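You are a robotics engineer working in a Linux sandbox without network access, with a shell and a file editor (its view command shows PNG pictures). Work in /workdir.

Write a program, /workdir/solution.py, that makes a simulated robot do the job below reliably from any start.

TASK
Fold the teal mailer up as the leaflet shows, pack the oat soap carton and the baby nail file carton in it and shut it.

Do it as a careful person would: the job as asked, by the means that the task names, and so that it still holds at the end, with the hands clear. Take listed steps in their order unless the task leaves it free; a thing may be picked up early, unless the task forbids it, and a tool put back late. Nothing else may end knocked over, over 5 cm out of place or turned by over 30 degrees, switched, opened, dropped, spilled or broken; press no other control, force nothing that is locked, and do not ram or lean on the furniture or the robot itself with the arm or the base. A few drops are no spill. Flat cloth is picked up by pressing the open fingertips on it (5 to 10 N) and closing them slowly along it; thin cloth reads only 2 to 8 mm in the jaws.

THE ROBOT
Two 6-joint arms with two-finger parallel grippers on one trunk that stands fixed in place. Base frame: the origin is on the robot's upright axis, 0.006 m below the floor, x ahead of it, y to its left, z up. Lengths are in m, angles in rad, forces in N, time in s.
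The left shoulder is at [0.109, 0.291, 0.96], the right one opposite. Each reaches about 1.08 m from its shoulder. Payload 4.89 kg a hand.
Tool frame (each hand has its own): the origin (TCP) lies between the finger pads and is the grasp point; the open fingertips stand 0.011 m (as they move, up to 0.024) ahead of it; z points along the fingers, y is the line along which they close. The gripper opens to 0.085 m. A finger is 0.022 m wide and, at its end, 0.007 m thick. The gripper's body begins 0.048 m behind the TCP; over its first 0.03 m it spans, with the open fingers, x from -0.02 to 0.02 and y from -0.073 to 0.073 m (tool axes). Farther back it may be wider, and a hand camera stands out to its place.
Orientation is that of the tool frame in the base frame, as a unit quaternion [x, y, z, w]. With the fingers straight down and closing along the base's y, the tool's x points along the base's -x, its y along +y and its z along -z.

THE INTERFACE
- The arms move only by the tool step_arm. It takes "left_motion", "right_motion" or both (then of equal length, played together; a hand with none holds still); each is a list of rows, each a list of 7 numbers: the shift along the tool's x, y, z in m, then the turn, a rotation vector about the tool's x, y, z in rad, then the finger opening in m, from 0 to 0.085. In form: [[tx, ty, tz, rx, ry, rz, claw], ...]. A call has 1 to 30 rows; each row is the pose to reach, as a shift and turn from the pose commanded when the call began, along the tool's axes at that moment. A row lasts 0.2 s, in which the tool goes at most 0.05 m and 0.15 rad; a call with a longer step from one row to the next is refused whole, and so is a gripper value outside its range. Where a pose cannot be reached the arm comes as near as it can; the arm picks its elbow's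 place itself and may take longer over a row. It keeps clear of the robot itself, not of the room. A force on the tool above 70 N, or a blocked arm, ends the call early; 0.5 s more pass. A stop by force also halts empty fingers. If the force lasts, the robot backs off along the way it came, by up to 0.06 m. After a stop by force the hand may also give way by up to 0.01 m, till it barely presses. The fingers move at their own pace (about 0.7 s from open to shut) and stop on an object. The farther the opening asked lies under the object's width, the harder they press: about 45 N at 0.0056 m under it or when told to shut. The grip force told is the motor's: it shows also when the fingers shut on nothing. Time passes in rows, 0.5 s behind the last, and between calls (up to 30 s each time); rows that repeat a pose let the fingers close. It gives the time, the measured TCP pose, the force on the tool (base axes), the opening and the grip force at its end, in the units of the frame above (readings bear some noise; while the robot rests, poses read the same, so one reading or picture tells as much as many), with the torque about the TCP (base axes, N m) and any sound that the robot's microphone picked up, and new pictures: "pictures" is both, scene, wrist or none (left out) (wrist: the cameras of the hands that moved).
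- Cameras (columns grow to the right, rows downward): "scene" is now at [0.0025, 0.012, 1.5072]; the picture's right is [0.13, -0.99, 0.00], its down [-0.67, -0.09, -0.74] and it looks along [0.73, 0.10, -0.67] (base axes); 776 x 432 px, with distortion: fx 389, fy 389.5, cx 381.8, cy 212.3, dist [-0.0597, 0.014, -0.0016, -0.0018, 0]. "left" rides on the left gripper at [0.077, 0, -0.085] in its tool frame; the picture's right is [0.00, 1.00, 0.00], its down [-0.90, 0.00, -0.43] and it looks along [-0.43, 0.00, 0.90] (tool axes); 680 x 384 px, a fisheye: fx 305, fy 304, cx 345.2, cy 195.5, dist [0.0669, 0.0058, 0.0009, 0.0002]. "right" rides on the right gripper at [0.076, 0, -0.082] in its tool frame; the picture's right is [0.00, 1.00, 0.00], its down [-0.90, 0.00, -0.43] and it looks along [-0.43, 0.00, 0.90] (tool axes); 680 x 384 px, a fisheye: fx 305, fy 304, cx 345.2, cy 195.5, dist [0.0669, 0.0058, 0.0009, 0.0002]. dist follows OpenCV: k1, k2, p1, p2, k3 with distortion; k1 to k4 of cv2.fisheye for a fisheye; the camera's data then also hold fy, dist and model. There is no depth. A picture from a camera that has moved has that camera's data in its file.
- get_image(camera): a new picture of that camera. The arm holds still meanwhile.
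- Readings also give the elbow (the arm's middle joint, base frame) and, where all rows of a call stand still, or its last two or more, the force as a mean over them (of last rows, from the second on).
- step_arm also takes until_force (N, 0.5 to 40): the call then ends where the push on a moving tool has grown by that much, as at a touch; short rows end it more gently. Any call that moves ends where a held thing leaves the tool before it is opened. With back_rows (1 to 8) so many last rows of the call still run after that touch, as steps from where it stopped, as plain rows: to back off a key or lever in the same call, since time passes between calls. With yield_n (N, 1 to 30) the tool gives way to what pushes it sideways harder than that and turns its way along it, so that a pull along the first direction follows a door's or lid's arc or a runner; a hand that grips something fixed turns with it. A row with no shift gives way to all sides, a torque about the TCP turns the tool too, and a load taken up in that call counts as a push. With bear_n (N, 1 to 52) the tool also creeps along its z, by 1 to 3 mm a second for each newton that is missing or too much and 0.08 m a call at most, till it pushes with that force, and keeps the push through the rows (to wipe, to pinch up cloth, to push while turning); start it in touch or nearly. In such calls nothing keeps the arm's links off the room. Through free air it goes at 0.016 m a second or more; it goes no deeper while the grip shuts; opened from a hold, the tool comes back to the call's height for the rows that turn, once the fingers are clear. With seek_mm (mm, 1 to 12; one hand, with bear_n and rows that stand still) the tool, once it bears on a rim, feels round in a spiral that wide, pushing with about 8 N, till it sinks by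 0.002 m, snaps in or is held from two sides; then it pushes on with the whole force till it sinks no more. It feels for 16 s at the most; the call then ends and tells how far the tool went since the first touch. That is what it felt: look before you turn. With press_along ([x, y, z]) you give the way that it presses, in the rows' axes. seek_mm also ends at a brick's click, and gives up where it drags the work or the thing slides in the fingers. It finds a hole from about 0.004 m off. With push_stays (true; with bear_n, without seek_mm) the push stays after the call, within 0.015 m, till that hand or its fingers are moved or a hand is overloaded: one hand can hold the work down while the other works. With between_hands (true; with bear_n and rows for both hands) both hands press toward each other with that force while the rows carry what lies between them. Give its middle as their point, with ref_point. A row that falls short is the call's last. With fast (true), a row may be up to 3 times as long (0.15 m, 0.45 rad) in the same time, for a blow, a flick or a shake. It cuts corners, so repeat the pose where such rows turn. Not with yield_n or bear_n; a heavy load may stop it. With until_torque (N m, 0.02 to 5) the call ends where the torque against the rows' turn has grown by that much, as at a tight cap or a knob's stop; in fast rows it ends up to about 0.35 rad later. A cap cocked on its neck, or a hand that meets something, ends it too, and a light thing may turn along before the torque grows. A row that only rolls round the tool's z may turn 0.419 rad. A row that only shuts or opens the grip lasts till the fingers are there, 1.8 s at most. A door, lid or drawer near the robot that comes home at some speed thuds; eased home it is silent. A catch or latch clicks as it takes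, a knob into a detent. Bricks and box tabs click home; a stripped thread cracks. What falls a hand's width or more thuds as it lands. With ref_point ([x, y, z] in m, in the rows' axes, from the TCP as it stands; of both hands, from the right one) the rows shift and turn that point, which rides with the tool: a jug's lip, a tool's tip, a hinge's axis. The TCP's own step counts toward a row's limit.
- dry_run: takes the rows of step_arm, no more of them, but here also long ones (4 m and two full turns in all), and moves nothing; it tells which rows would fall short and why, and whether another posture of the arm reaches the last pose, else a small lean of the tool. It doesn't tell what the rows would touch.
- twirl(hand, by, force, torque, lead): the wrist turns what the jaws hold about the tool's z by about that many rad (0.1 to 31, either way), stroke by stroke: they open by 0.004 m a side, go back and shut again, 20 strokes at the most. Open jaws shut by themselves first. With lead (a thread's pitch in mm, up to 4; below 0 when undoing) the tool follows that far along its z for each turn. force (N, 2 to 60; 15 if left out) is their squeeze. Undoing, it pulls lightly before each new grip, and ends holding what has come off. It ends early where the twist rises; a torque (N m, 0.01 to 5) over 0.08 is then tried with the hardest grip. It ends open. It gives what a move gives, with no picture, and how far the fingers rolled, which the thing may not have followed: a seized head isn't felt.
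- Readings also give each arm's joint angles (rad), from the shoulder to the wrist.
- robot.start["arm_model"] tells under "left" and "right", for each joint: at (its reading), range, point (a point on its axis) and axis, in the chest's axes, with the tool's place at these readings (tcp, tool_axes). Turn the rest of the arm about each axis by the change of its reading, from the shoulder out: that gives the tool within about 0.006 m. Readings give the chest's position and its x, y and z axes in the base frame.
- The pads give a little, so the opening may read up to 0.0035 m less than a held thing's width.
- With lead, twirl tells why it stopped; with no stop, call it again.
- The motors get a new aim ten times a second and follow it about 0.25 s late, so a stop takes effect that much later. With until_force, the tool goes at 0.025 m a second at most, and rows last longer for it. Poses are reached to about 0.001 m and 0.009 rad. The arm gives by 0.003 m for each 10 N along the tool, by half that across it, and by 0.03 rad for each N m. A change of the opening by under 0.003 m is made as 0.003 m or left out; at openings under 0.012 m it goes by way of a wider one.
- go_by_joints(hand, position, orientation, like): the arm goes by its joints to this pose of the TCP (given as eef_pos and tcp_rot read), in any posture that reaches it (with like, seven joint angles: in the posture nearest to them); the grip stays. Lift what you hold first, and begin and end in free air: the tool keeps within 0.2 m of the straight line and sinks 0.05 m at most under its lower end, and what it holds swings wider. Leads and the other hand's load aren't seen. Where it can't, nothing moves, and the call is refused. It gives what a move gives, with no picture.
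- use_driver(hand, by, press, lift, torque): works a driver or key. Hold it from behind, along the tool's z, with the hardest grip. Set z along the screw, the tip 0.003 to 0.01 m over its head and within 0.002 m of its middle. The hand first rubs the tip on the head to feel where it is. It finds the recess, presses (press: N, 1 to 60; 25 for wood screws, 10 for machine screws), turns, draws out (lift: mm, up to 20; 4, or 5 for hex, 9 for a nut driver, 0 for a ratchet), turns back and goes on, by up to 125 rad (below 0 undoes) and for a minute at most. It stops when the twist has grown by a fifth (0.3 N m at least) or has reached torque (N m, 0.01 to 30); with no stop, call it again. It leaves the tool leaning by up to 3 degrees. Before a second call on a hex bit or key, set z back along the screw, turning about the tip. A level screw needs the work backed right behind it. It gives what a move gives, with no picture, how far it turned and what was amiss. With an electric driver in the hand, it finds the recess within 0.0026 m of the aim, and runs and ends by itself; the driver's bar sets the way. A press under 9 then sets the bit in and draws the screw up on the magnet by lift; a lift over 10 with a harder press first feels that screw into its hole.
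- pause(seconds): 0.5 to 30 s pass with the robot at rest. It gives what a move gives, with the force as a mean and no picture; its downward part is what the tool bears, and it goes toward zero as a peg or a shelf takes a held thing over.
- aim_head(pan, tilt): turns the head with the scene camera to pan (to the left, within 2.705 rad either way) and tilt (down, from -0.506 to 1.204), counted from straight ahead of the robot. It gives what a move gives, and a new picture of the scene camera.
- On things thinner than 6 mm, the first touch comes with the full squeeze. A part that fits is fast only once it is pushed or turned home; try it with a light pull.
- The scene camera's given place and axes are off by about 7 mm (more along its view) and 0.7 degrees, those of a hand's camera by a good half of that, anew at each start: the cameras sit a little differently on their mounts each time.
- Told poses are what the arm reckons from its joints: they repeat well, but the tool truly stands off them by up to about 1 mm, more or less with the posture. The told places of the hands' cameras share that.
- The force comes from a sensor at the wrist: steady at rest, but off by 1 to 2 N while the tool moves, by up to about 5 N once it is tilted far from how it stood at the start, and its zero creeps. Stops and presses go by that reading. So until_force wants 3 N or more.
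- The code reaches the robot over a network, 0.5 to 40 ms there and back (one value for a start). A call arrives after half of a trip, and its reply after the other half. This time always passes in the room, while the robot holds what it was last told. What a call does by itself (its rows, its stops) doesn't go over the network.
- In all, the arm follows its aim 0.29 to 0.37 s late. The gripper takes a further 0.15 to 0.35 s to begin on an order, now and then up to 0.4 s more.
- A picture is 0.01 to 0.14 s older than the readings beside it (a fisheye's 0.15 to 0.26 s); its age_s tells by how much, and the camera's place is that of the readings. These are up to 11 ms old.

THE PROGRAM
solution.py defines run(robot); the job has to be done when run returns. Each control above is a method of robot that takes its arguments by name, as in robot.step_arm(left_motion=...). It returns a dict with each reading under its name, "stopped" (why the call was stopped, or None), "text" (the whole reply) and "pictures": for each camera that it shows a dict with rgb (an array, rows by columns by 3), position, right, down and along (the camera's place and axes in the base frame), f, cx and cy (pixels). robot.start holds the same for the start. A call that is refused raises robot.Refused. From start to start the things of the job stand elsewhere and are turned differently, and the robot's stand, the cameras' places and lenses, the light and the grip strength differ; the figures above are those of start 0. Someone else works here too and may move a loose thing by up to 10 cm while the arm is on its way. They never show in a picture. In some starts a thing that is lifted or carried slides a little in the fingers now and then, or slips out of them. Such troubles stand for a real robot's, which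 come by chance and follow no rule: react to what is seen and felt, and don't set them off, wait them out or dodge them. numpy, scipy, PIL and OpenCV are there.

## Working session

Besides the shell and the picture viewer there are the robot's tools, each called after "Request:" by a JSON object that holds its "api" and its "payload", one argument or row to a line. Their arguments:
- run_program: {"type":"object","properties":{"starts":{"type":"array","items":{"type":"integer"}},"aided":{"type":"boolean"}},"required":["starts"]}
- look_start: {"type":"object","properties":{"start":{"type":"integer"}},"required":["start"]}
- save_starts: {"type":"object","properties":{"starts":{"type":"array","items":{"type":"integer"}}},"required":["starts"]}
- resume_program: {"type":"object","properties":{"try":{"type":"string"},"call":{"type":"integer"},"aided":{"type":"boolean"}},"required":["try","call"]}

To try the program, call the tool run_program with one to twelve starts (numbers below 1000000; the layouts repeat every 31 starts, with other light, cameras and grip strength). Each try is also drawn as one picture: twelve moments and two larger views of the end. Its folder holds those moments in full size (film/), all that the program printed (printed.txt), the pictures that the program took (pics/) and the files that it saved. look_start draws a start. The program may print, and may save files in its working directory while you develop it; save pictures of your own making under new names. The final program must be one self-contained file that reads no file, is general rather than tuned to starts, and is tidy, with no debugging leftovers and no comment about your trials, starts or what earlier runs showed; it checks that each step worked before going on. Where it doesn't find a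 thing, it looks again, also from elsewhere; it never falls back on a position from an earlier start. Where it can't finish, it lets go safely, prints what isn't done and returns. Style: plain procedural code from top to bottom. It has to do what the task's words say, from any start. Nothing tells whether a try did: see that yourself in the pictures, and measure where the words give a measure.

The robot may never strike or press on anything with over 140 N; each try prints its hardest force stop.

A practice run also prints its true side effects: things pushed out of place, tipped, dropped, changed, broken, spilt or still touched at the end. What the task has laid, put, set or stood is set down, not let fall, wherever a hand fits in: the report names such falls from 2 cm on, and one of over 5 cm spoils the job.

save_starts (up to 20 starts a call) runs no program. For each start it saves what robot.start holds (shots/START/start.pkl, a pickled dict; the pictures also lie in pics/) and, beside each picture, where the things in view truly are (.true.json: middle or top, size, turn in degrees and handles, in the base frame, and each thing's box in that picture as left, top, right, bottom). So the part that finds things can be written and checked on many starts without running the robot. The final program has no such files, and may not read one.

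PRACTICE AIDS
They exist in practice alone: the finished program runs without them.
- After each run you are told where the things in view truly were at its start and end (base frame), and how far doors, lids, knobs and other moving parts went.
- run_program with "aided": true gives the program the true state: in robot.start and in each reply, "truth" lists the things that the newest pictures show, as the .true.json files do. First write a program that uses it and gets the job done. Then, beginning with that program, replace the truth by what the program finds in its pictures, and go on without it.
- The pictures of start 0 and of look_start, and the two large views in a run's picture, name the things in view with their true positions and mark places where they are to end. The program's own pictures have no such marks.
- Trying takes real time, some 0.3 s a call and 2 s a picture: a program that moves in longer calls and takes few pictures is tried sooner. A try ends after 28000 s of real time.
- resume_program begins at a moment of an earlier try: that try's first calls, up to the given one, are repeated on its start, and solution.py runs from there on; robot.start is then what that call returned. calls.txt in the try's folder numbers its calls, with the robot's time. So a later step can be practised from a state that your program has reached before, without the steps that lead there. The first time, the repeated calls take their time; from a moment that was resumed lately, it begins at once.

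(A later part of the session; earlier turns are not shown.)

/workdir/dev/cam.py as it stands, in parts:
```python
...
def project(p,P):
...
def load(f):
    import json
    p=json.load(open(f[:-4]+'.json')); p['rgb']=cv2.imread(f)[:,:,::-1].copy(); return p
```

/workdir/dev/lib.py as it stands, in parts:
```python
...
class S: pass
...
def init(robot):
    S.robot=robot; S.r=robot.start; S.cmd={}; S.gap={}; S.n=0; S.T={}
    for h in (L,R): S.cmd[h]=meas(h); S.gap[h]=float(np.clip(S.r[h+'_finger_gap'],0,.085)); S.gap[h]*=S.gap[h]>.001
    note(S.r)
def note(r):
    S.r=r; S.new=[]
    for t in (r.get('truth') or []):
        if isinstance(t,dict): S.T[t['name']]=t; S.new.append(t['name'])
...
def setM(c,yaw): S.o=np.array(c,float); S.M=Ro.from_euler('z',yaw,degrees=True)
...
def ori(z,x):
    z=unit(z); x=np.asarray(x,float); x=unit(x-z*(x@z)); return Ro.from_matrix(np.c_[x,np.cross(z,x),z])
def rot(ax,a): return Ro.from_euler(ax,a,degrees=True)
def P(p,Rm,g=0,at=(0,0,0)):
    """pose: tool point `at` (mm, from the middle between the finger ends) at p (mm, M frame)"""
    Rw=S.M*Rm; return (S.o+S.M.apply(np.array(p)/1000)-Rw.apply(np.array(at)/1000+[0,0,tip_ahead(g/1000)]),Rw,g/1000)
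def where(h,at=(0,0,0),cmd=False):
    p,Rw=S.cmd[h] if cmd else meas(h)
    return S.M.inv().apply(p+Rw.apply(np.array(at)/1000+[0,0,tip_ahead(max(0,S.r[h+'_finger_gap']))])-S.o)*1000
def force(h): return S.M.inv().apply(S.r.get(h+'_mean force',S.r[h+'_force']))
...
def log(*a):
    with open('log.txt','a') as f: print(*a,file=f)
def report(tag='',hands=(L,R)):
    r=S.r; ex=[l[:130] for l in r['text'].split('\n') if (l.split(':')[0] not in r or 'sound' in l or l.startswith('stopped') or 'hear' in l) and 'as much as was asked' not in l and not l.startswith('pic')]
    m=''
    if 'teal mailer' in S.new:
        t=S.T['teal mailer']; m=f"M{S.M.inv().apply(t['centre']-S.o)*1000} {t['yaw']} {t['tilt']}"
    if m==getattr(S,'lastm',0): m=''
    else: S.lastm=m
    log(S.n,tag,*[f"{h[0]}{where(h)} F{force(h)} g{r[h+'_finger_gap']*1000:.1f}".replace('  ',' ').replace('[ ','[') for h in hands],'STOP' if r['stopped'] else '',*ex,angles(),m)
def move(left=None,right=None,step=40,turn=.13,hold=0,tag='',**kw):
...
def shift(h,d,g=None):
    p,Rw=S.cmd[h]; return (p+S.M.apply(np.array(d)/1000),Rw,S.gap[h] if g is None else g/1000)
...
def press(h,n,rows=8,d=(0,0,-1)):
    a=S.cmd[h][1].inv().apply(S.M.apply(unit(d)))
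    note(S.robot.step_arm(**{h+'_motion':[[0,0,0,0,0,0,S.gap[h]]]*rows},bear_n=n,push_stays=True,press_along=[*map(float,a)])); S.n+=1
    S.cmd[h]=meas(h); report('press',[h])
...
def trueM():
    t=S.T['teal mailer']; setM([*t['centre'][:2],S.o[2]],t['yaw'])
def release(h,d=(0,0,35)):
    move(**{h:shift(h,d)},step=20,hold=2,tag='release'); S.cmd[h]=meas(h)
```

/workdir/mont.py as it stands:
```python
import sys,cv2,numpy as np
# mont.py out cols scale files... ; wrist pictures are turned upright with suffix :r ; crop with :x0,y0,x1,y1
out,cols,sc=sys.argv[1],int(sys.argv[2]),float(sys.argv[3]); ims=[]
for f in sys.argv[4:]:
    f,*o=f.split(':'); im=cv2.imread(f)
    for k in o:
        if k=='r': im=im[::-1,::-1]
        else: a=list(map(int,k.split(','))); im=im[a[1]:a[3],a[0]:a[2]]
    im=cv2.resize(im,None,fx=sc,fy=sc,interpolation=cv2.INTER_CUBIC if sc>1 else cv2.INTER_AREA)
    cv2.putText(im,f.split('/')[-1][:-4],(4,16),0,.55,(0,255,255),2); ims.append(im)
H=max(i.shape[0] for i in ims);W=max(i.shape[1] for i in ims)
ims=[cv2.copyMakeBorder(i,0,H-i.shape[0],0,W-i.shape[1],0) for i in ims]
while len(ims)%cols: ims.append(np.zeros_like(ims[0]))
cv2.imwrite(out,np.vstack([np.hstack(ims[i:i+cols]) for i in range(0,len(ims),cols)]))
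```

Request:
{"api": "resume_program", "payload": {
  "try": "011_start17",
  "call": 35,
  "aided": true
}}

```text
start 17: the program ran to its end; ended at 134 s after 16 calls; force stops 0; side effects: gift box left side is still touched; gift box left front ear is still touched; picture: runs/013_start17/film.png
truly, at the start (base frame, m): teal mailer middle [0.696, 0.079, 0.747], turned -92.0 degrees; oat soap carton middle [0.836, -0.267, 0.759], turned 30.0 degrees; teal mailer inside top [0.7, 0.079, 0.748], turned -92.0 degrees; baby nail file carton middle [0.916, -0.221, 0.758], turned 30.0 degrees; teal mailer left inner wall middle [0.702, 0.273, 0.747], turned to -0.0 degrees (shut 90.0, open 0.0); teal mailer left wall top middle [0.701, 0.238, 0.747], turned to -0.0 degrees (shut 90.0, open 0.0); teal mailer left outer wall middle [0.7, 0.204, 0.747], turned to 0.0 degrees (shut 90.0, open 0.0); teal mailer left front ear middle [0.613, 0.196, 0.747], turned to -0.0 degrees (shut 90.0, open 0.0); teal mailer left back ear middle [0.786, 0.191, 0.747], turned to 0.0 degrees (shut 90.0, open 0.0); teal mailer front wall middle [0.608, 0.081, 0.747], turned to -0.0 degrees (shut 90.0, open 0.0); teal mailer right inner wall middle [0.69, -0.115, 0.747], turned to -0.0 degrees (shut 90.0, open 0.0); teal mailer right front ear middle [0.606, -0.034, 0.747], turned to -0.0 degrees (shut 90.0, open 0.0); teal mailer left lid wing middle [0.874, 0.178, 0.747], turned to 0.0 degrees (shut 90.0, open 0.0); teal mailer back wall middle [0.784, 0.076, 0.747], turned to -0.0 degrees (shut 90.0, open 0.0); teal mailer right wall top middle [0.691, -0.081, 0.747], turned to -0.0 degrees (shut 90.0, open 0.0); teal mailer right outer wall middle [0.692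, -0.046, 0.747], turned to 0.0 degrees (shut 90.0, open 0.0)
truly, at the end (base frame, m): teal mailer middle [0.713, 0.082, 0.747], turned -90.0 degrees; oat soap carton middle [0.836, -0.267, 0.759], turned 30.0 degrees; teal mailer inside top [0.717, 0.082, 0.748], turned -90.0 degrees; baby nail file carton middle [0.916, -0.221, 0.758], turned 30.0 degrees; teal mailer left outer wall middle [0.714, 0.207, 0.747], turned to -0.0 degrees (shut 90.0, open 0.0); teal mailer left wall top middle [0.714, 0.242, 0.747], turned to 0.2 degrees (shut 90.0, open 0.0); teal mailer left front ear middle [0.667, 0.191, 0.78], turned to -39.5 degrees (shut 90.0, open 0.0); teal mailer left inner wall middle [0.714, 0.276, 0.747], turned to -0.0 degrees (shut 90.0, open 0.0); teal mailer front wall middle [0.678, 0.082, 0.769], turned to 134.4 degrees (shut 90.0, open 0.0); teal mailer left back ear middle [0.8, 0.196, 0.747], turned to 0.4 degrees (shut 90.0, open 0.0); teal mailer right front ear middle [0.675, -0.033, 0.77], turned to -4.5 degrees (shut 90.0, open 0.0); teal mailer back wall middle [0.801, 0.081, 0.747], turned to 0.0 degrees (shut 90.0, open 0.0); teal mailer right outer wall middle [0.712, -0.043, 0.747], turned to 0.0 degrees (shut 90.0, open 0.0); teal mailer left lid wing middle [0.888, 0.186, 0.747], turned to 0.4 degrees (shut 90.0, open 0.0); teal mailer right wall top middle [0.712, -0.078, 0.747], turned to 0.0 degrees (shut 90.0, open 0.0); teal mailer right inner wall middle [0.712, -0.112, 0.747], turned to -0.0 degrees (shut 90.0, open 0.0)
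truly, parts that move: teal mailer left inner wall turns from 90 (shut) to 0 (open) degrees: -0 at the start, -0 to -0 on the way, -0 at the end; teal mailer left wall top turns from 90 (shut) to 0 (open) degrees: -0 at the start, -0 to 0.2 on the way, 0.2 at the end; teal mailer left outer wall turns from 90 (shut) to 0 (open) degrees: 0 at the start, 0 to 0.5 on the way, -0 at the end; teal mailer left front ear turns from 90 (shut) to 0 (open) degrees: -0 at the start, -42.9 to -0 on the way, -39.5 at the end; teal mailer left back ear turns from 90 (shut) to 0 (open) degrees: 0 at the start, 0 to 0.4 on the way, 0.4 at the end; teal mailer front wall turns from 90 (shut) to 0 (open) degrees: -0 at the start, -0 to 144.8 on the way, 134.4 at the end; teal mailer right inner wall turns from 90 (shut) to 0 (open) degrees: -0 at the start, -0 to -0 on the way, -0 at the end; teal mailer right front ear turns from 90 (shut) to 0 (open) degrees: -0 at the start, -17.2 to -0 on the way, -4.5 at the end
```

```bash
cd /workdir && D=$(ls -d runs/*|tail -1); cat $D/log.txt
```

```text
1 release l[4. 76.7 22.6] F[-1.  0.2 -1.1] g73.7  fw=61 M[0. 0. 2.] -91.0 0
2  l[-105.3  -0.6  25.9] F[-0.4 0.2 -1. ] g70.6  fw=61 
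3  l[-105.4  -0.4  11.6] F[-0.4 0.4 0.1] g71.0 STOP fw=61 
4 press l[-105.   1.1  10.7] F[-0.3 -4.6 25.1] g71.8  fw=61 M[1. 0. 2.] -91.0 0
5  r[30.3 -125.5  49.3] F[-0.1 0.3 -0.1] g0.0  fw=61 
6 push120 r[30.4 -45.  47.1] F[0. -3.7 2.5] g0.0  fw=117 lfe=-38 M[-0.  1.  2.] -91.0 0
7 rel r[30.5 -101.3  41.5] F[-0.8 0.4 0.6] g0.0  fw=71 lfe=-16 
8 push130 r[30.2 -36.6 42.9] F[-0.8 -2.8 3.3] g0.0  fw=128 lfe=-42 
9 rel r[29.8 -101.8  41.7] F[0.2 0.1 0.9] g0.0  fw=74 lfe=-20 
10 push140 r[30. -30.2 37.8] F[-1.6 -3.  4.7] g0.0  fw=137 lfe=-40 rfe=-3 
11 rel r[30.5 -102.  42. ] F[-0.2 0.9 0.7] g0.0  fw=134 lfe=-40 rfe=-2 
12 push150 r[30.4 -26.5 32. ] F[0.9 -7.7 7.9] g0.0  fw=145 lfe=-43 rfe=-17 M[-0.  2.  2.] -91.0 0
13 rel r[30.1 -101.7  41.9] F[-0.4 0.3 0.2] g0.0  fw=134 lfe=-40 rfe=-4 
14 push160 r[30.5 -27.5 33.9] F[-1.3 -2.8 1.2] g0.0 STOP fw=142 lfe=-42 rfe=-14 M[-0.  2.  2.] -90.0 0
15 rel r[29.2 -100.9  41.1] F[-0.5 0.1 0.5] g0.0  fw=134 lfe=-40 rfe=-4 
16  fw=134 lfe=-40 rfe=-4
16  l[-105.3  2.3  10.8] F[0.6 -2. 29.6] g72.2 r[29.2 -100.9  41.1] F[-0.5 0.1 0.5] g0.0  fw=134 lfe=-40 rfe=-4 
```

```bash
cd /workdir && cat > solution.py <<'E'
import sys; sys.path.insert(0,'/workdir/dev')
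from lib import *
import lib
def run(robot):
    init(robot)
    setM([0.696,0.079,0.745],-92); trueM()
    D=ori([0,0,-1],[0,-1,0]); RL=rot('y',-45)*ori([0,0,-1],[-1,0,0])
    at=(-11,0,0); RR=rot('y',20)*D
    def on(a,r): a=np.radians(a); return P([30,-56.5-r*np.cos(a)-1.5*np.sin(a),5+r*np.sin(a)-1.5*np.cos(a)],RR,0,at)
    move(None,P([30,-115,50],RR,0,at),pictures='scene')
    lib.report=lambda *a:0; fw=lambda:S.T['teal mailer front wall']['now']
    for top,w in ((80,0),(90,0),(110,0),(110,0),(110,0),(110,5),(110,20),(130,0),(130,0),(130,0),(130,3),(130,10),(130,30),(130,30)):
        move(None,[on(a,50) for a in np.linspace(60,top,12)],step=8,hold=3)
        a=[top,w,fw(),force(R)]
        if w: note(robot.pause(seconds=w)); a+=[fw(),force(R)]
        move(None,[on(a,52) for a in np.linspace(top-10,50,8)],step=15,hold=3)
        a+=['rel',fw(),force(R)]; note(robot.pause(seconds=5)); log(*a,fw())
    for i in range(3): note(robot.pause(seconds=30)); log(fw())
E
```

```text
(no output)
```

Request:
{"api": "resume_program", "payload": {
  "try": "011_start17",
  "call": 35,
  "aided": true
}}

```text
start 17: the program ran to its end; ended at 446 s after 52 calls; force stops 0; side effects: gift box is still touched; gift box back is still touched; gift box lid is still touched; picture: runs/014_start17/film.png
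truly, at the start (base frame, m): teal mailer middle [0.696, 0.079, 0.747], turned -92.0 degrees; oat soap carton middle [0.836, -0.267, 0.759], turned 30.0 degrees; teal mailer inside top [0.7, 0.079, 0.748], turned -92.0 degrees; baby nail file carton middle [0.916, -0.221, 0.758], turned 30.0 degrees; teal mailer left inner wall middle [0.702, 0.273, 0.747], turned to -0.0 degrees (shut 90.0, open 0.0); teal mailer left wall top middle [0.701, 0.238, 0.747], turned to -0.0 degrees (shut 90.0, open 0.0); teal mailer left outer wall middle [0.7, 0.204, 0.747], turned to 0.0 degrees (shut 90.0, open 0.0); teal mailer left front ear middle [0.613, 0.196, 0.747], turned to -0.0 degrees (shut 90.0, open 0.0); teal mailer left back ear middle [0.786, 0.191, 0.747], turned to 0.0 degrees (shut 90.0, open 0.0); teal mailer front wall middle [0.608, 0.081, 0.747], turned to -0.0 degrees (shut 90.0, open 0.0); teal mailer right inner wall middle [0.69, -0.115, 0.747], turned to -0.0 degrees (shut 90.0, open 0.0); teal mailer right front ear middle [0.606, -0.034, 0.747], turned to -0.0 degrees (shut 90.0, open 0.0); teal mailer left lid wing middle [0.874, 0.178, 0.747], turned to 0.0 degrees (shut 90.0, open 0.0); teal mailer back wall middle [0.784, 0.076, 0.747], turned to -0.0 degrees (shut 90.0, open 0.0); teal mailer right wall top middle [0.691, -0.081, 0.747], turned to -0.0 degrees (shut 90.0, open 0.0); teal mailer right outer wall middle [0.692, -0.046, 0.747], turned to 0.0 degrees (shut 90.0, open 0.0)
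truly, at the end (base frame, m): teal mailer middle [0.711, 0.082, 0.747], turned -91.0 degrees; oat soap carton middle [0.836, -0.267, 0.759], turned 30.0 degrees; teal mailer inside top [0.715, 0.082, 0.748], turned -91.0 degrees; baby nail file carton middle [0.916, -0.221, 0.758], turned 30.0 degrees; teal mailer back wall middle [0.799, 0.08, 0.747], turned to -0.0 degrees (shut 90.0, open 0.0); teal mailer front wall middle [0.647, 0.083, 0.777], turned to 76.3 degrees (shut 90.0, open 0.0); teal mailer right front ear middle [0.645, -0.032, 0.776], turned to -0.0 degrees (shut 90.0, open 0.0); teal mailer lid middle [0.885, 0.078, 0.747], turned to 0.1 degrees (shut 90.0, open 0.0); teal mailer left back ear middle [0.799, 0.195, 0.747], turned to 0.3 degrees (shut 90.0, open 0.0); teal mailer right back ear middle [0.795, -0.035, 0.747], turned to 0.3 degrees (shut 90.0, open 0.0); teal mailer left lid wing middle [0.887, 0.184, 0.747], turned to 0.4 degrees (shut 90.0, open 0.0); teal mailer left outer wall middle [0.713, 0.207, 0.747], turned to 0.3 degrees (shut 90.0, open 0.0); teal mailer right outer wall middle [0.708, -0.043, 0.747], turned to 0.3 degrees (shut 90.0, open 0.0); teal mailer right lid wing middle [0.883, -0.027, 0.747], turned to 0.2 degrees (shut 90.0, open 0.0); teal mailer left front ear middle [0.649, 0.198, 0.776], turned to -0.0 degrees (shut 90.0, open 0.0); teal mailer right wall top middle [0.708, -0.078, 0.747], turned to -0.0 degrees (shut 90.0, open 0.0)
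truly, parts that move: teal mailer left inner wall turns from 90 (shut) to 0 (open) degrees: -0 at the start, -0 to -0 on the way, -0 at the end; teal mailer left wall top turns from 90 (shut) to 0 (open) degrees: -0 at the start, -0 to -0 on the way, -0 at the end; teal mailer left outer wall turns from 90 (shut) to 0 (open) degrees: 0 at the start, 0 to 0.5 on the way, 0.3 at the end; teal mailer left front ear turns from 90 (shut) to 0 (open) degrees: -0 at the start, -0 to -0 on the way, -0 at the end; teal mailer left back ear turns from 90 (shut) to 0 (open) degrees: 0 at the start, 0 to 0.3 on the way, 0.3 at the end; teal mailer front wall turns from 90 (shut) to 0 (open) degrees: -0 at the start, -0 to 128.9 on the way, 76.3 at the end; teal mailer right inner wall turns from 90 (shut) to 0 (open) degrees: -0 at the start, -0 to -0 on the way, -0 at the end; teal mailer right front ear turns from 90 (shut) to 0 (open) degrees: -0 at the start, -0 to -0 on the way, -0 at the end
```

```bash
cd /workdir && D=$(ls -d runs/*|tail -1); cat $D/log.txt
```

```text
1  r[29.8 -125.8  50. ] F[0.9 1.5 -0.2] g0.0  fw=61 M[0. 0. 2.] -91.0 0
80 0 80.9 [-0.5 -0.2  0.2] rel 60.9 [0.5 1.9 0.3] 60.9
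90 0 88.9 [-0.7  0.7  1.1] rel 60.9 [0.8 2.  0.6] 60.9
110 0 108.6 [-0.8 -0.8  1.1] rel 60.9 [0.4 2.2 0.6] 60.9
110 0 108.5 [-0.4 -0.7  0.6] rel 60.9 [-0.   1.9  0.3] 60.9
110 0 108.7 [-1.  -0.7  0.9] rel 60.9 [-0.3  2.3  0.8] 60.9
110 5 108.4 [-0.7 -1.1  1.4] 108.4 [-0.7 -1.   1.3] rel 60.9 [0.4 2.2 0.5] 60.9
110 20 108.7 [-0.7 -1.3  1. ] 108.8 [-0.6 -1.4  1. ] rel 60.9 [0.1 2.3 0.3] 60.9
130 0 128.4 [-1.1 -1.5  1.9] rel 67.5 [0.8 2.1 0.2] 67.5
130 0 128.5 [-1.2 -0.8  1.9] rel 70.7 [0.2 2.2 0.7] 70.7
130 0 128.4 [-0.6 -1.8  1.3] rel 72.6 [0.3 2.  0.6] 72.6
130 3 128.9 [-1.1 -1.   1.6] 128.8 [-0.5 -0.8  1.6] rel 75.5 [-0.3  2.2  1.1] 75.5
130 10 128.9 [ 1.5 -1.   1.3] 128.7 [ 0.  -0.6  1.4] rel 76.1 [-0.2  2.4  0.7] 76.1
130 30 128.3 [ 1.6 -0.9  1.4] 128.5 [ 1.1 -0.9  1.4] rel 76.1 [-0.1  2.   0.4] 76.1
130 30 128.9 [-1.6 -0.8  2. ] 128.7 [-0.8 -0.4  2.1] rel 76.3 [-0.1  2.5  0.2] 76.3
76.3
76.3
76.3
```

```bash
cd /workdir
python3 - <<'E'
import sys; sys.path.insert(0,'dev')
from cam import *
a=np.radians(-110.3); X=np.array([np.cos(a),np.sin(a),0]); Y=np.array([-np.sin(a),np.cos(a),0]); o=np.array([.777,.3,.749])
s=2.6
xs=np.arange(-240,240,1/s); ys=np.arange(300,-130,-1/s)
G=o+xs[None,:,None]*X/1000+ys[:,None,None]*Y/1000
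out=None
for f,m in (('runs/003_start0/pics/002_left.png',ys<20),('runs/003_start0/pics/003_left.png',(ys>=20)&(ys<228)),('runs/003_start0/pics/000_left.png',ys>=228)):
    p=load(f); uv=project(p,G).astype(np.float32); im=cv2.remap(p['rgb'][:,:,::-1],uv[...,0],uv[...,1],cv2.INTER_CUBIC)
    if out is None: out=im
    out[m]=im[m]
for x in range(-240,240,20):
    cv2.putText(out,str(x),(int((x+240)*s)-12,out.shape[0]-3),0,.4,(0,0,0),1)
    for y in range(-120,300,20): cv2.circle(out,(int((x+240)*s),int((300-y)*s)),1,(0,0,255),-1)
for y in range(-120,300,20): cv2.putText(out,str(y),(2,int((300-y)*s)+4),0,.4,(0,0,0),1)
cv2.imwrite('a.png',out)
E
```

```text
(no output)
```

View /workdir/a.png

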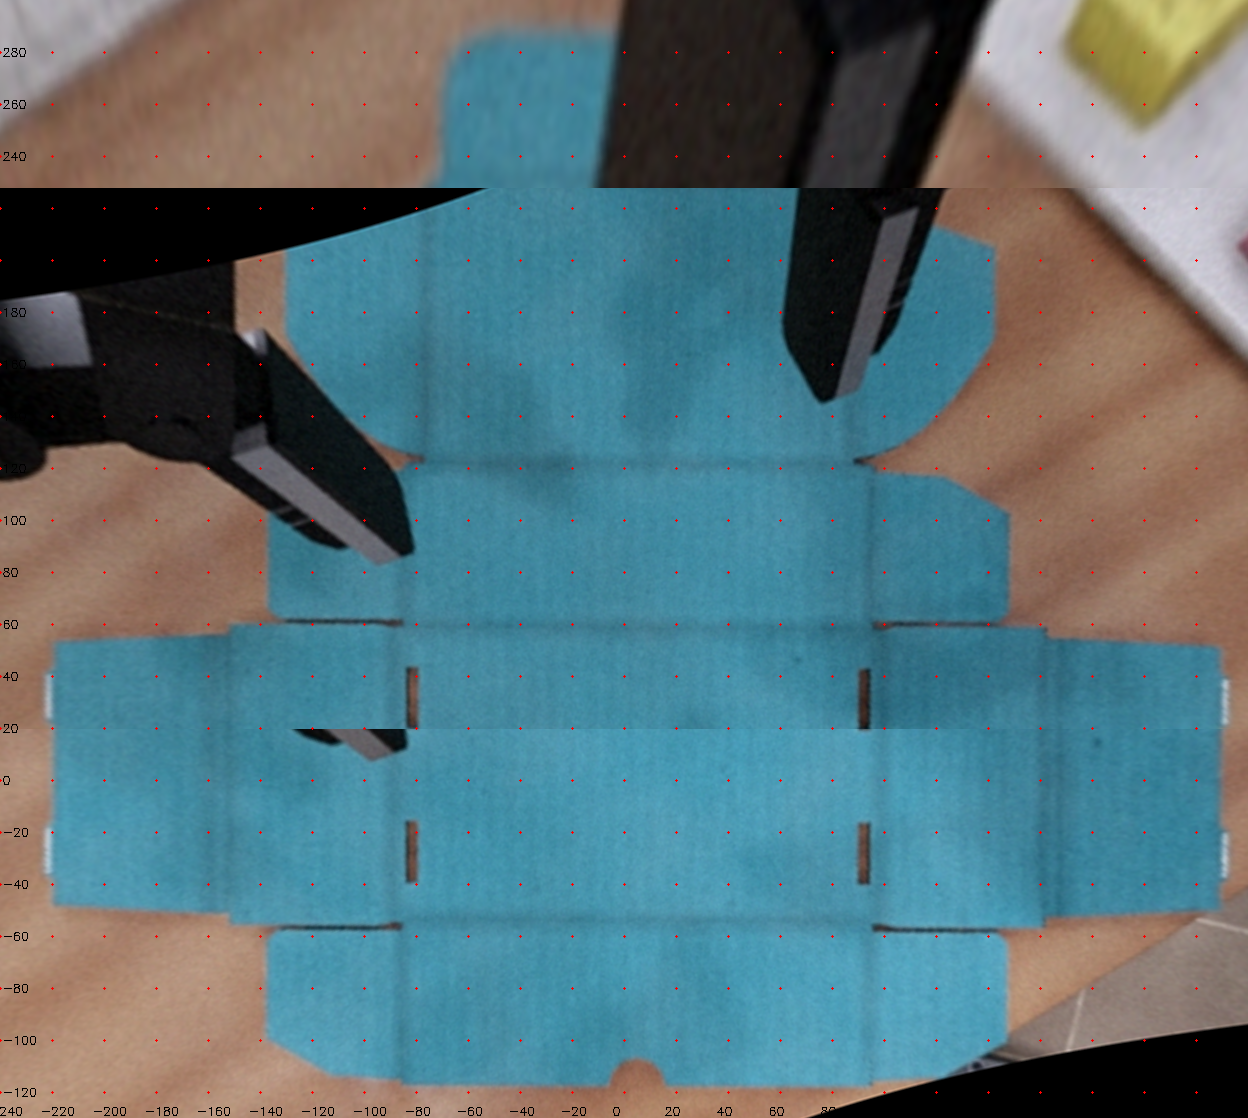

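```bash
cd /workdir
cat > dev/kin.py <<'E'
import numpy as np
def ik(h,p,Rw):
    s=1 if h=='left' else -1; B=np.array([.06,.42*s,.96]); M=Rw.as_matrix(); z=M[:,2]
    W=p-.242*z; d=W-B; a=np.arctan2(d[1],d[0])+s*np.arcsin(.127/np.hypot(d[0],d[1]))
    f=np.array([np.cos(a),np.sin(a),0]); n=np.array([-f[1],f[0],0]); a5=np.cross(z,n); sing=np.linalg.norm(a5); a5/=sing
    P5=W-.1*a5; P4=P5+s*.127*n; e=P4-B; D=np.linalg.norm(e)
    q2=np.arctan2(e@f,e[2])-np.arccos(np.clip((.425**2+D*D-.392**2)/(2*.425*D),-1,1))
    E=B+.425*(np.sin(q2)*f+[0,0,np.cos(q2)])
    q7=np.arctan2(np.cross(-a5,M[:,0])@z,-a5@M[:,0])
    return dict(D=D,sing=np.degrees(np.arcsin(min(1,sing))),q7=np.degrees(q7),W=W,P5=P5,P4=P4,E=E,a5=a5,n=n)
E
python3 - <<'E'
import sys,json; sys.path.insert(0,'dev')
from cam import *
xs=np.arange(1.35,.35,-.004); ys=np.arange(.8,-.7,-.004)
ims=[]
for i in (30,18,10,0,27,5,13,4,16,26,1,3):
    p=load(f'shots/{i}/pics/000_scene.png'); z=json.load(open(f'shots/{i}/pics/000_scene.true.json'))['things'][0]['centre'][2]
    G=np.stack(np.broadcast_arrays(xs[:,None],ys[None,:],z),-1); uv=project(p,G).astype(np.float32)
    im=cv2.remap(p['rgb'][:,:,::-1].copy(),uv[...,0],uv[...,1],cv2.INTER_LINEAR)
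    for s in (1,-1): cv2.circle(im,(int((.8-.42*s)/.004),int(1.29/.004)),int(.91/.004),(0,0,255),1)
    cv2.putText(im,str(i),(5,20),0,.7,(0,0,255),2); ims.append(im)
cv2.imwrite('a.png',np.vstack([np.hstack(ims[i:i+4]) for i in range(0,12,4)]))
E
```

```text
(no output)
```

View /workdir/a.png

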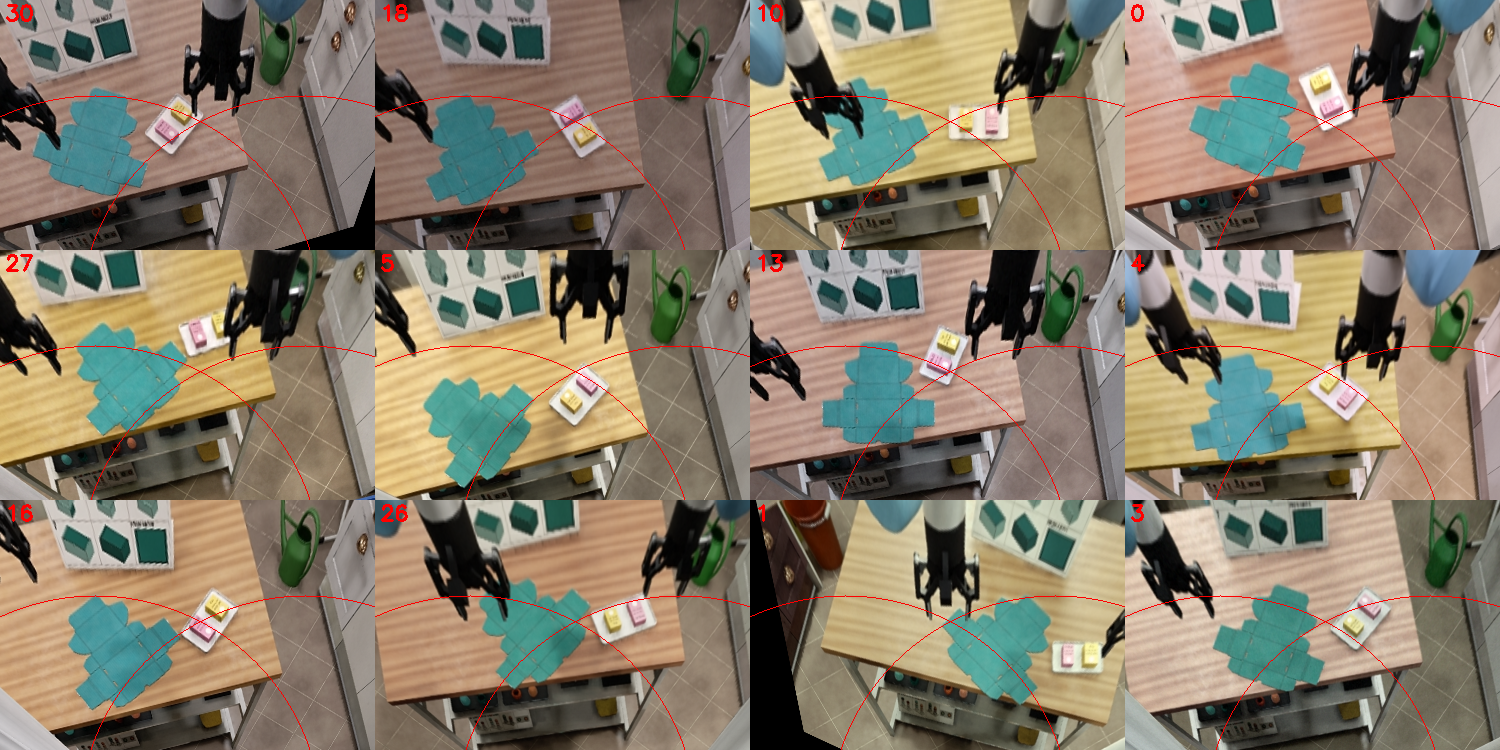

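```bash
cd /workdir
cat > dev/steps.py <<'E'
from lib import *
D=ori([0,0,-1],[0,-1,0])
sind=lambda a:np.sin(np.radians(a)); cosd=lambda a:np.cos(np.radians(a))
def mv(h,w,**k): return move(**{h:w},**k)
def hold(h,p,Rm,g,n=35,z0=25):
    mv(h,[P([*p,110],Rm,g),P([*p,z0],Rm,g)])
    mv(h,P([*p,-10],Rm,g),step=4,until_force=4); press(h,n)
def park(h): s=1 if h==R else -1; return P([s*210,-90,190],rot('y',s*25)*D,40)
def front():
    RL=rot('y',-45)*ori([0,0,-1],[-1,0,0]); RR=rot('y',10)*D; at=(-11,-7,0); X=35
    move(P([10,65,110],RL,70),P([X,-127,60],RR,0,at),pictures='scene')
    hold(L,[10,65],RL,70)
    mv(R,P([X,-127,12],RR,0,at)); mv(R,P([X,-127,-10],RR,0,at),step=4,until_force=4)
    z=where(R,at)[2]+.5; log('z',z)
    mv(R,P([X,-117,z],RR,0,at),step=3,hold=1)
    def on(a,r,k=10): return P([X,-56.5-r*cosd(a)-1.5*sind(a),z+1.5+r*sind(a)-1.5*cosd(a)],rot('y',k)*D,0,at)
    mv(R,[on(a,60.5-a/15) for a in range(3,46,3)],tag='45')
    mv(R,[on(a,max(48,57.5-(a-45)/3),min(20,10+(a-45)/3)) for a in range(52,137,7)],hold=20,tag='136')
    mv(R,[on(a,50,20) for a in range(125,55,-15)]+[P([X,-100,120],RR,0,at)],tag='rel')
    release(L)
def back():
    RH=rot('x',25)*D; g=82; at=(0,g/2,0); R0=rot('y',-4)*D; Y=186
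    move([P([-60,120,120],R0,g),P([-145,Y,40],R0,g,at)],P([60,-60,130],RH,70))
    hold(R,[20,-30],RH,70)
    mv(L,P([-145,Y,12],R0,g,at)); mv(L,P([-145,Y,-10],R0,g,at),step=4,until_force=4,pictures='wrist')
    z=where(L,at)[2]+.5; log('z',z)
    mv(L,P([-133,Y,z],R0,g,at),step=3,hold=1)
    def on(a,r): return P([-81.7-r*cosd(a)-1.5*sind(a),Y,z+1.5+r*sind(a)-1.5*cosd(a)],R0,g,at)
    mv(L,[on(a,51.3-a/15) for a in range(3,61,3)],tag='60',pictures='wrist')
    def fork(th,w,yaw,g,r=24,y=Y,lid=0):
        Rw=rot('y',w); Rt=Rw*rot('z',-yaw)*rot('y',-90)*D
        p=np.array([-81.7,y-119.5,0])+Rw.apply([-r,0,-3.5])
        Rl=rot('x',th+lid)
        return P(np.array([0,56.5,1.5])+rot('x',th).apply([0,63,0])+Rl.apply(p),Rl*Rt,g,(0,g/2,0))
    mv(L,[fork(0,55,0,g,48),fork(0,55,0,g),fork(0,55,0,40),fork(0,55,0,7)],step=8,hold=2,tag='fork',pictures='wrist')
    mv(L,[fork(t,55-t,t*.8,7,y=Y-t*.3) for t in range(5,46,5)],tag='45',pictures='scene')
    mv(L,[fork(t,max(0,55-t),36,7,y=Y-13.5) for t in range(52,95,7)],tag='94',pictures='scene')
    mv(L,[fork(t,0,36,7,y=Y-13.5,lid=-(t-94)*.6) for t in range(101,137,7)],hold=20,tag='136',pictures='scene'); report('',[R])
    mv(L,[fork(t,0,36,7,y=Y-13.5,lid=min(0,-(t-94)*.6)) for t in range(129,75,-7)],tag='80')
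    mv(L,[fork(78,0,36,30,y=Y-13.5)]*3+[fork(78,0,36,30,r=90,y=Y+30)],tag='rel',pictures='both')
E
cat > solution.py <<'E'
import sys; sys.path.insert(0,'/workdir/dev')
from steps import *
def run(robot):
    init(robot)
    setM([0.696,0.079,0.745],-92)
    front(); back()
E
cat > last.sh <<'E'
cd /workdir; D=$(ls -d runs/*|tail -1); cat $D/log.txt; grep -A12 Traceback $D/printed.txt; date
F=""; for f in $(ls $D/pics/*.png | grep -v /000_); do case $f in *scene*) F="$F $f:${CROP:-200,110,540,302}:x2";; *) F="$F $f";; esac; done; python3 mont.py a.png 3 0.75 $F
E
sed -i "s/if k=='r': im=im\[::-1,::-1\]/if k=='r': im=im[::-1,::-1]\n        elif k[0]=='x': im=cv2.resize(im,None,fx=float(k[1:]),fy=float(k[1:]),interpolation=cv2.INTER_CUBIC)/" mont.py
```

```text
(no output)
```

Request:
{"api": "run_program", "payload": {
  "starts": [17],
  "aided": true
}}

```text
start 17: the program ran to its end; ended at 69 s after 26 calls; force stops 0; side effects: gift box is still touched; picture: runs/015_start17/film.png
truly, at the start (base frame, m): teal mailer middle [0.696, 0.079, 0.747], turned -92.0 degrees; oat soap carton middle [0.836, -0.267, 0.759], turned 30.0 degrees; teal mailer inside top [0.7, 0.079, 0.748], turned -92.0 degrees; baby nail file carton middle [0.916, -0.221, 0.758], turned 30.0 degrees; teal mailer left inner wall middle [0.702, 0.273, 0.747], turned to -0.0 degrees (shut 90.0, open 0.0); teal mailer left wall top middle [0.701, 0.238, 0.747], turned to -0.0 degrees (shut 90.0, open 0.0); teal mailer left outer wall middle [0.7, 0.204, 0.747], turned to 0.0 degrees (shut 90.0, open 0.0); teal mailer left front ear middle [0.613, 0.196, 0.747], turned to -0.0 degrees (shut 90.0, open 0.0); teal mailer left back ear middle [0.786, 0.191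, 0.747], turned to 0.0 degrees (shut 90.0, open 0.0); teal mailer front wall middle [0.608, 0.081, 0.747], turned to -0.0 degrees (shut 90.0, open 0.0); teal mailer right inner wall middle [0.69, -0.115, 0.747], turned to -0.0 degrees (shut 90.0, open 0.0); teal mailer right front ear middle [0.606, -0.034, 0.747], turned to -0.0 degrees (shut 90.0, open 0.0); teal mailer left lid wing middle [0.874, 0.178, 0.747], turned to 0.0 degrees (shut 90.0, open 0.0); teal mailer back wall middle [0.784, 0.076, 0.747], turned to -0.0 degrees (shut 90.0, open 0.0); teal mailer right wall top middle [0.691, -0.081, 0.747], turned to -0.0 degrees (shut 90.0, open 0.0); teal mailer right outer wall middle [0.692, -0.046, 0.747], turned to 0.0 degrees (shut 90.0, open 0.0)
truly, at the end (base frame, m): teal mailer middle [0.698, 0.076, 0.747], turned -94.0 degrees; oat soap carton middle [0.836, -0.267, 0.759], turned 30.0 degrees; teal mailer inside top [0.702, 0.076, 0.748], turned -94.0 degrees; baby nail file carton middle [0.916, -0.221, 0.758], turned 30.0 degrees; teal mailer front wall middle [0.611, 0.082, 0.747], turned to 0.0 degrees (shut 90.0, open 0.0); teal mailer right front ear middle [0.605, -0.033, 0.747], turned to 0.0 degrees (shut 90.0, open 0.0); teal mailer back wall middle [0.769, 0.072, 0.775], turned to 62.4 degrees (shut 90.0, open 0.0); teal mailer right outer wall middle [0.69, -0.048, 0.747], turned to 0.0 degrees (shut 90.0, open 0.0); teal mailer left lid wing middle [0.807, 0.172, 0.856], turned to 26.4 degrees (shut 90.0, open 0.0); teal mailer left front ear middle [0.619, 0.197, 0.747], turned to 0.0 degrees (shut 90.0, open 0.0); teal mailer right back ear middle [0.761, -0.043, 0.774], turned to 0.0 degrees (shut 90.0, open 0.0); teal mailer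 right wall top middle [0.688, -0.083, 0.747], turned to -0.0 degrees (shut 90.0, open 0.0); teal mailer left outer wall middle [0.706, 0.201, 0.747], turned to 0.0 degrees (shut 90.0, open 0.0); teal mailer left back ear middle [0.776, 0.187, 0.774], turned to 0.1 degrees (shut 90.0, open 0.0); teal mailer lid middle [0.81, 0.069, 0.851], turned to -0.2 degrees (shut 90.0, open 0.0); teal mailer right inner wall middle [0.686, -0.117, 0.747], turned to -0.0 degrees (shut 90.0, open 0.0)
truly, parts that move: teal mailer left inner wall turns from 90 (shut) to 0 (open) degrees: -0 at the start, -0 to -0 on the way, -0 at the end; teal mailer left wall top turns from 90 (shut) to 0 (open) degrees: -0 at the start, -0 to -0 on the way, -0 at the end; teal mailer left outer wall turns from 90 (shut) to 0 (open) degrees: 0 at the start, 0 to 0 on the way, 0 at the end; teal mailer left front ear turns from 90 (shut) to 0 (open) degrees: -0 at the start, -0 to -0 on the way, 0 at the end; teal mailer left back ear turns from 90 (shut) to 0 (open) degrees: 0 at the start, 0 to 0.1 on the way, 0.1 at the end; teal mailer front wall turns from 90 (shut) to 0 (open) degrees: -0 at the start, -0 to -0 on the way, 0 at the end; teal mailer right inner wall turns from 90 (shut) to 0 (open) degrees: -0 at the start, -0 to -0 on the way, -0 at the end; teal mailer right front ear turns from 90 (shut) to 0 (open) degrees: -0 at the start, -0 to -0 on the way, 0 at the end
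```

```bash
bash /workdir/last.sh
```

```text
1  l[9.9 64.8 109.7] F[-0.6 0.1 -0.9] g70.6 r[28. -138.8  60.8] F[0.1 0.8 0.7] g0.0   M[0. 0. 2.] -92.0 0
2  l[9.6 65. 25.1] F[-0.9 0.1 -0.7] g70.6   
3  l[9.4 65.3 11.6] F[-0.8 0.1 -0.1] g70.6 STOP  
4 press l[9.5 66. 10.9] F[-0.4 -4.8 27.8] g72.2   
5  r[28.5 -139.2  13.5] F[0.3 1.1 1.2] g0.0   
6  r[28.7 -138.3  2.1] F[-0.  0.3 1.9] g0.0 STOP  
z 1.335115663416319
7  r[27.5 -129.8  2.4] F[-0.5 -2.2 0.2] g0.0   
8 45 r[28. -109.6  43.5] F[-0.2 0.6 0.2] g0.0   
10 136 r[28.5 -34.1 40.2] F[0.5 1.5 0.3] g0.0   
11 rel r[28.3 -111.3 121.1] F[-0.  1.2 0. ] g0.0   
12 release l[10.4 64.9 28.6] F[-0.8 0. -1.3] g69.0 STOP stopped in row 4 (left hand): the held thing left the tool; the commanded pose is now the measured one  
13  l[-104.6 185.6  42.5] F[0.3 0.2 -0.4] g82.3 r[59.1 -60.2 130. ] F[0.2 1.3 0.9] g71.0   
14  r[19.4 -30.  25.1] F[-0.1 0.7 1.7] g71.0   
15  r[19.3 -30.3  9.3] F[1. 0.7 2.7] g71.0 STOP  
16 press r[18.8 -30.2  8.5] F[2.7 -2.6 28. ] g72.2   
17  l[-103.7 185.6  15. ] F[-0.  0.5 0.3] g82.3   
18  l[-104.2 185.9  3.8] F[1. 1. 1.] g82.3 STOP  
z 1.4985071992979486
19  l[-94.4 186.  4. ] F[-4.3 1. -0.7] g82.7   
20 60 l[-68.2 186.7 48.8] F[-5.3 1.6 4.2] g83.1  llw=57 M[1. 1. 2.] -92.0 0
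21 fork l[-95.3 186.3 20.3] F[-0.4 0.8 -1.3] g7.0  bw=2 llw=47 M[1. 1. 2.] -93.0 0
22 45 l[-111.  138.8  90. ] F[-9.8 8.1 4. ] g9.0  bw=33 llw=27 l=14 
23 94 l[-112.7  49.6 120.4] F[-15.8  2.4  3.2] g9.7  bw=86 llw=19 l=9 M[1.9 2.1 2. ] -94.0 0
24 136 l[-113.4  -6.3 100.7] F[-20.7 -1.4  9. ] g10.9  bw=119 llw=20 l=-3 M[2.9 2.1 2. ] -94.0 0
24  r[20.4 -28.9  8.5] F[6.  0.9 35.1] g72.2  bw=119 llw=20 l=-3 
25 80 l[-105.9  76.8 115.6] F[-1.4 0.5 -0.1] g16.8 STOP stopped in row 8 (left hand): the held thing left the tool; the commanded pose is now the measured one bw=74 llw=26 l=1 
26 rel l[-172.1  78.1 159.9] F[-0.3 0.5 -0.9] g30.0  bw=62 llw=26 
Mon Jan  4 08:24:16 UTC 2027
```

View /workdir/a.png

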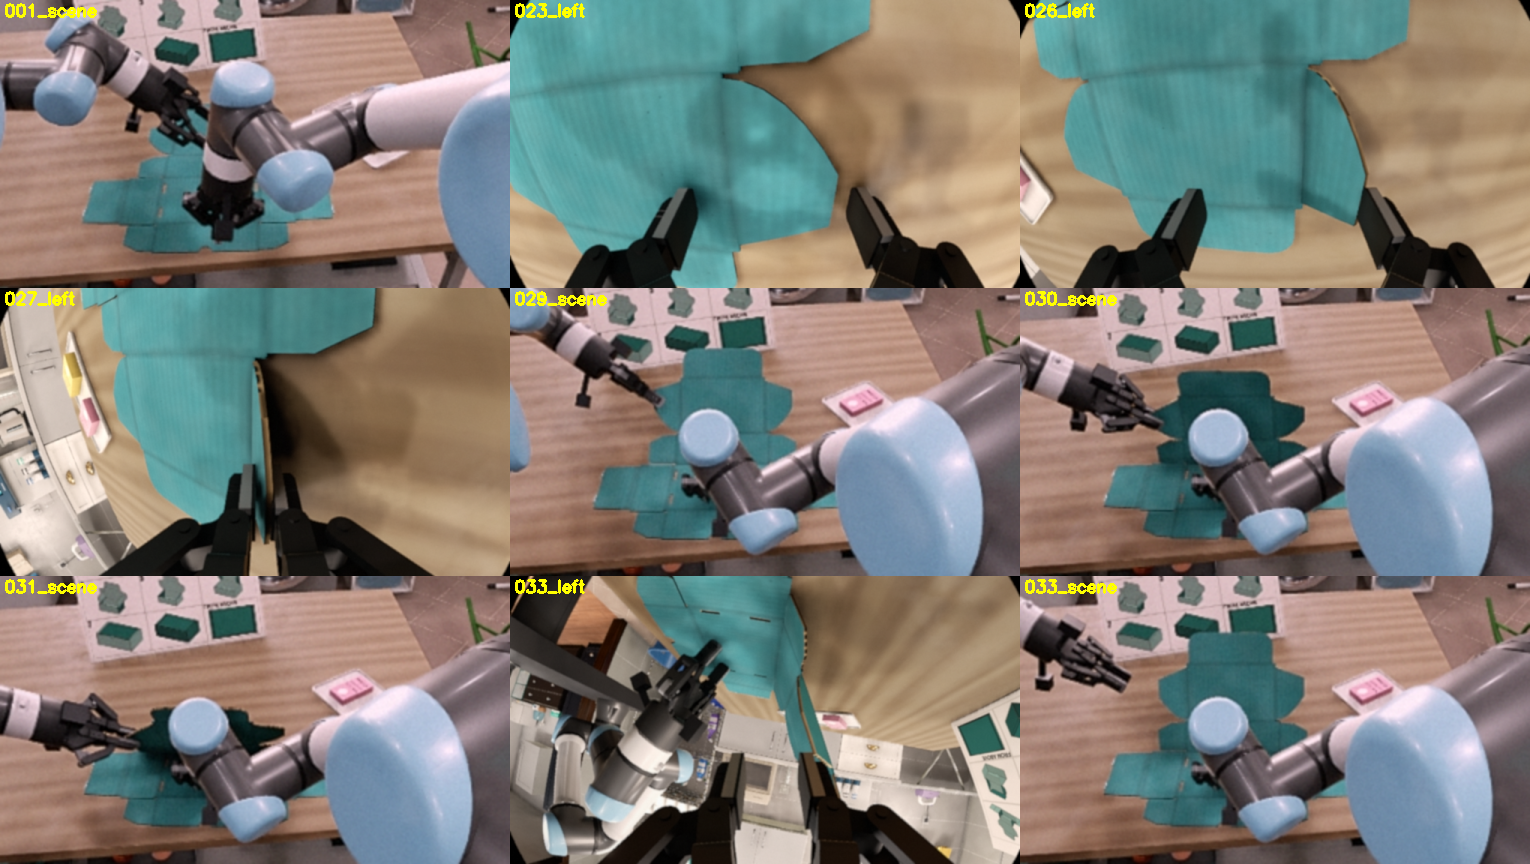

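```bash
cd /workdir && cat > solution.py <<'E'
import sys; sys.path.insert(0,'/workdir/dev')
from steps import *
import lib
def run(robot):
    init(robot)
    setM([0.696,0.079,0.745],-92)
    lib.report=lambda *a:0; fw=lambda:S.T['teal mailer front wall']['now']
    RL=rot('y',-45)*ori([0,0,-1],[-1,0,0]); at=(-11,-7,0); X=35
    move(P([10,65,110],RL,70),P([X,-127,60],D,0,at),pictures='scene')
    hold(L,[10,65],RL,70,40)
    for lean in (0,10,22):
      for dy,dz in ((2.5,0),(4,0),(6,0),(2.5,.7),(4,.7),(6,.7),(4,1.4),(4,-.7)):
        RR=rot('y',lean)*D; trueM()
        mv(R,[shift(R,[0,-15,0]),P([X,-125,7],RR,0,at)]); mv(R,P([X,-125,-10],RR,0,at),step=4,until_force=4)
        z0=where(R,at)[2]; z=z0+dz; f0=force(R); a0=fw()
        mv(R,P([X,-119+dy,z],RR,0,at),step=3,hold=1); f1=force(R)-f0; w=where(R,at)
        def on(a,r): return P([X,-56.5-r*cosd(a)-1.5*sind(a),z+1.5+r*sind(a)-1.5*cosd(a)],RR,0,at)
        mv(R,[on(a,62.5-dy-a/15) for a in range(3,13,3)])
        log(lean,dy,dz,f'z0 {z0:.1f}',w,f1,force(R)-f0,a0,fw())
E
```

```text
(no output)
```

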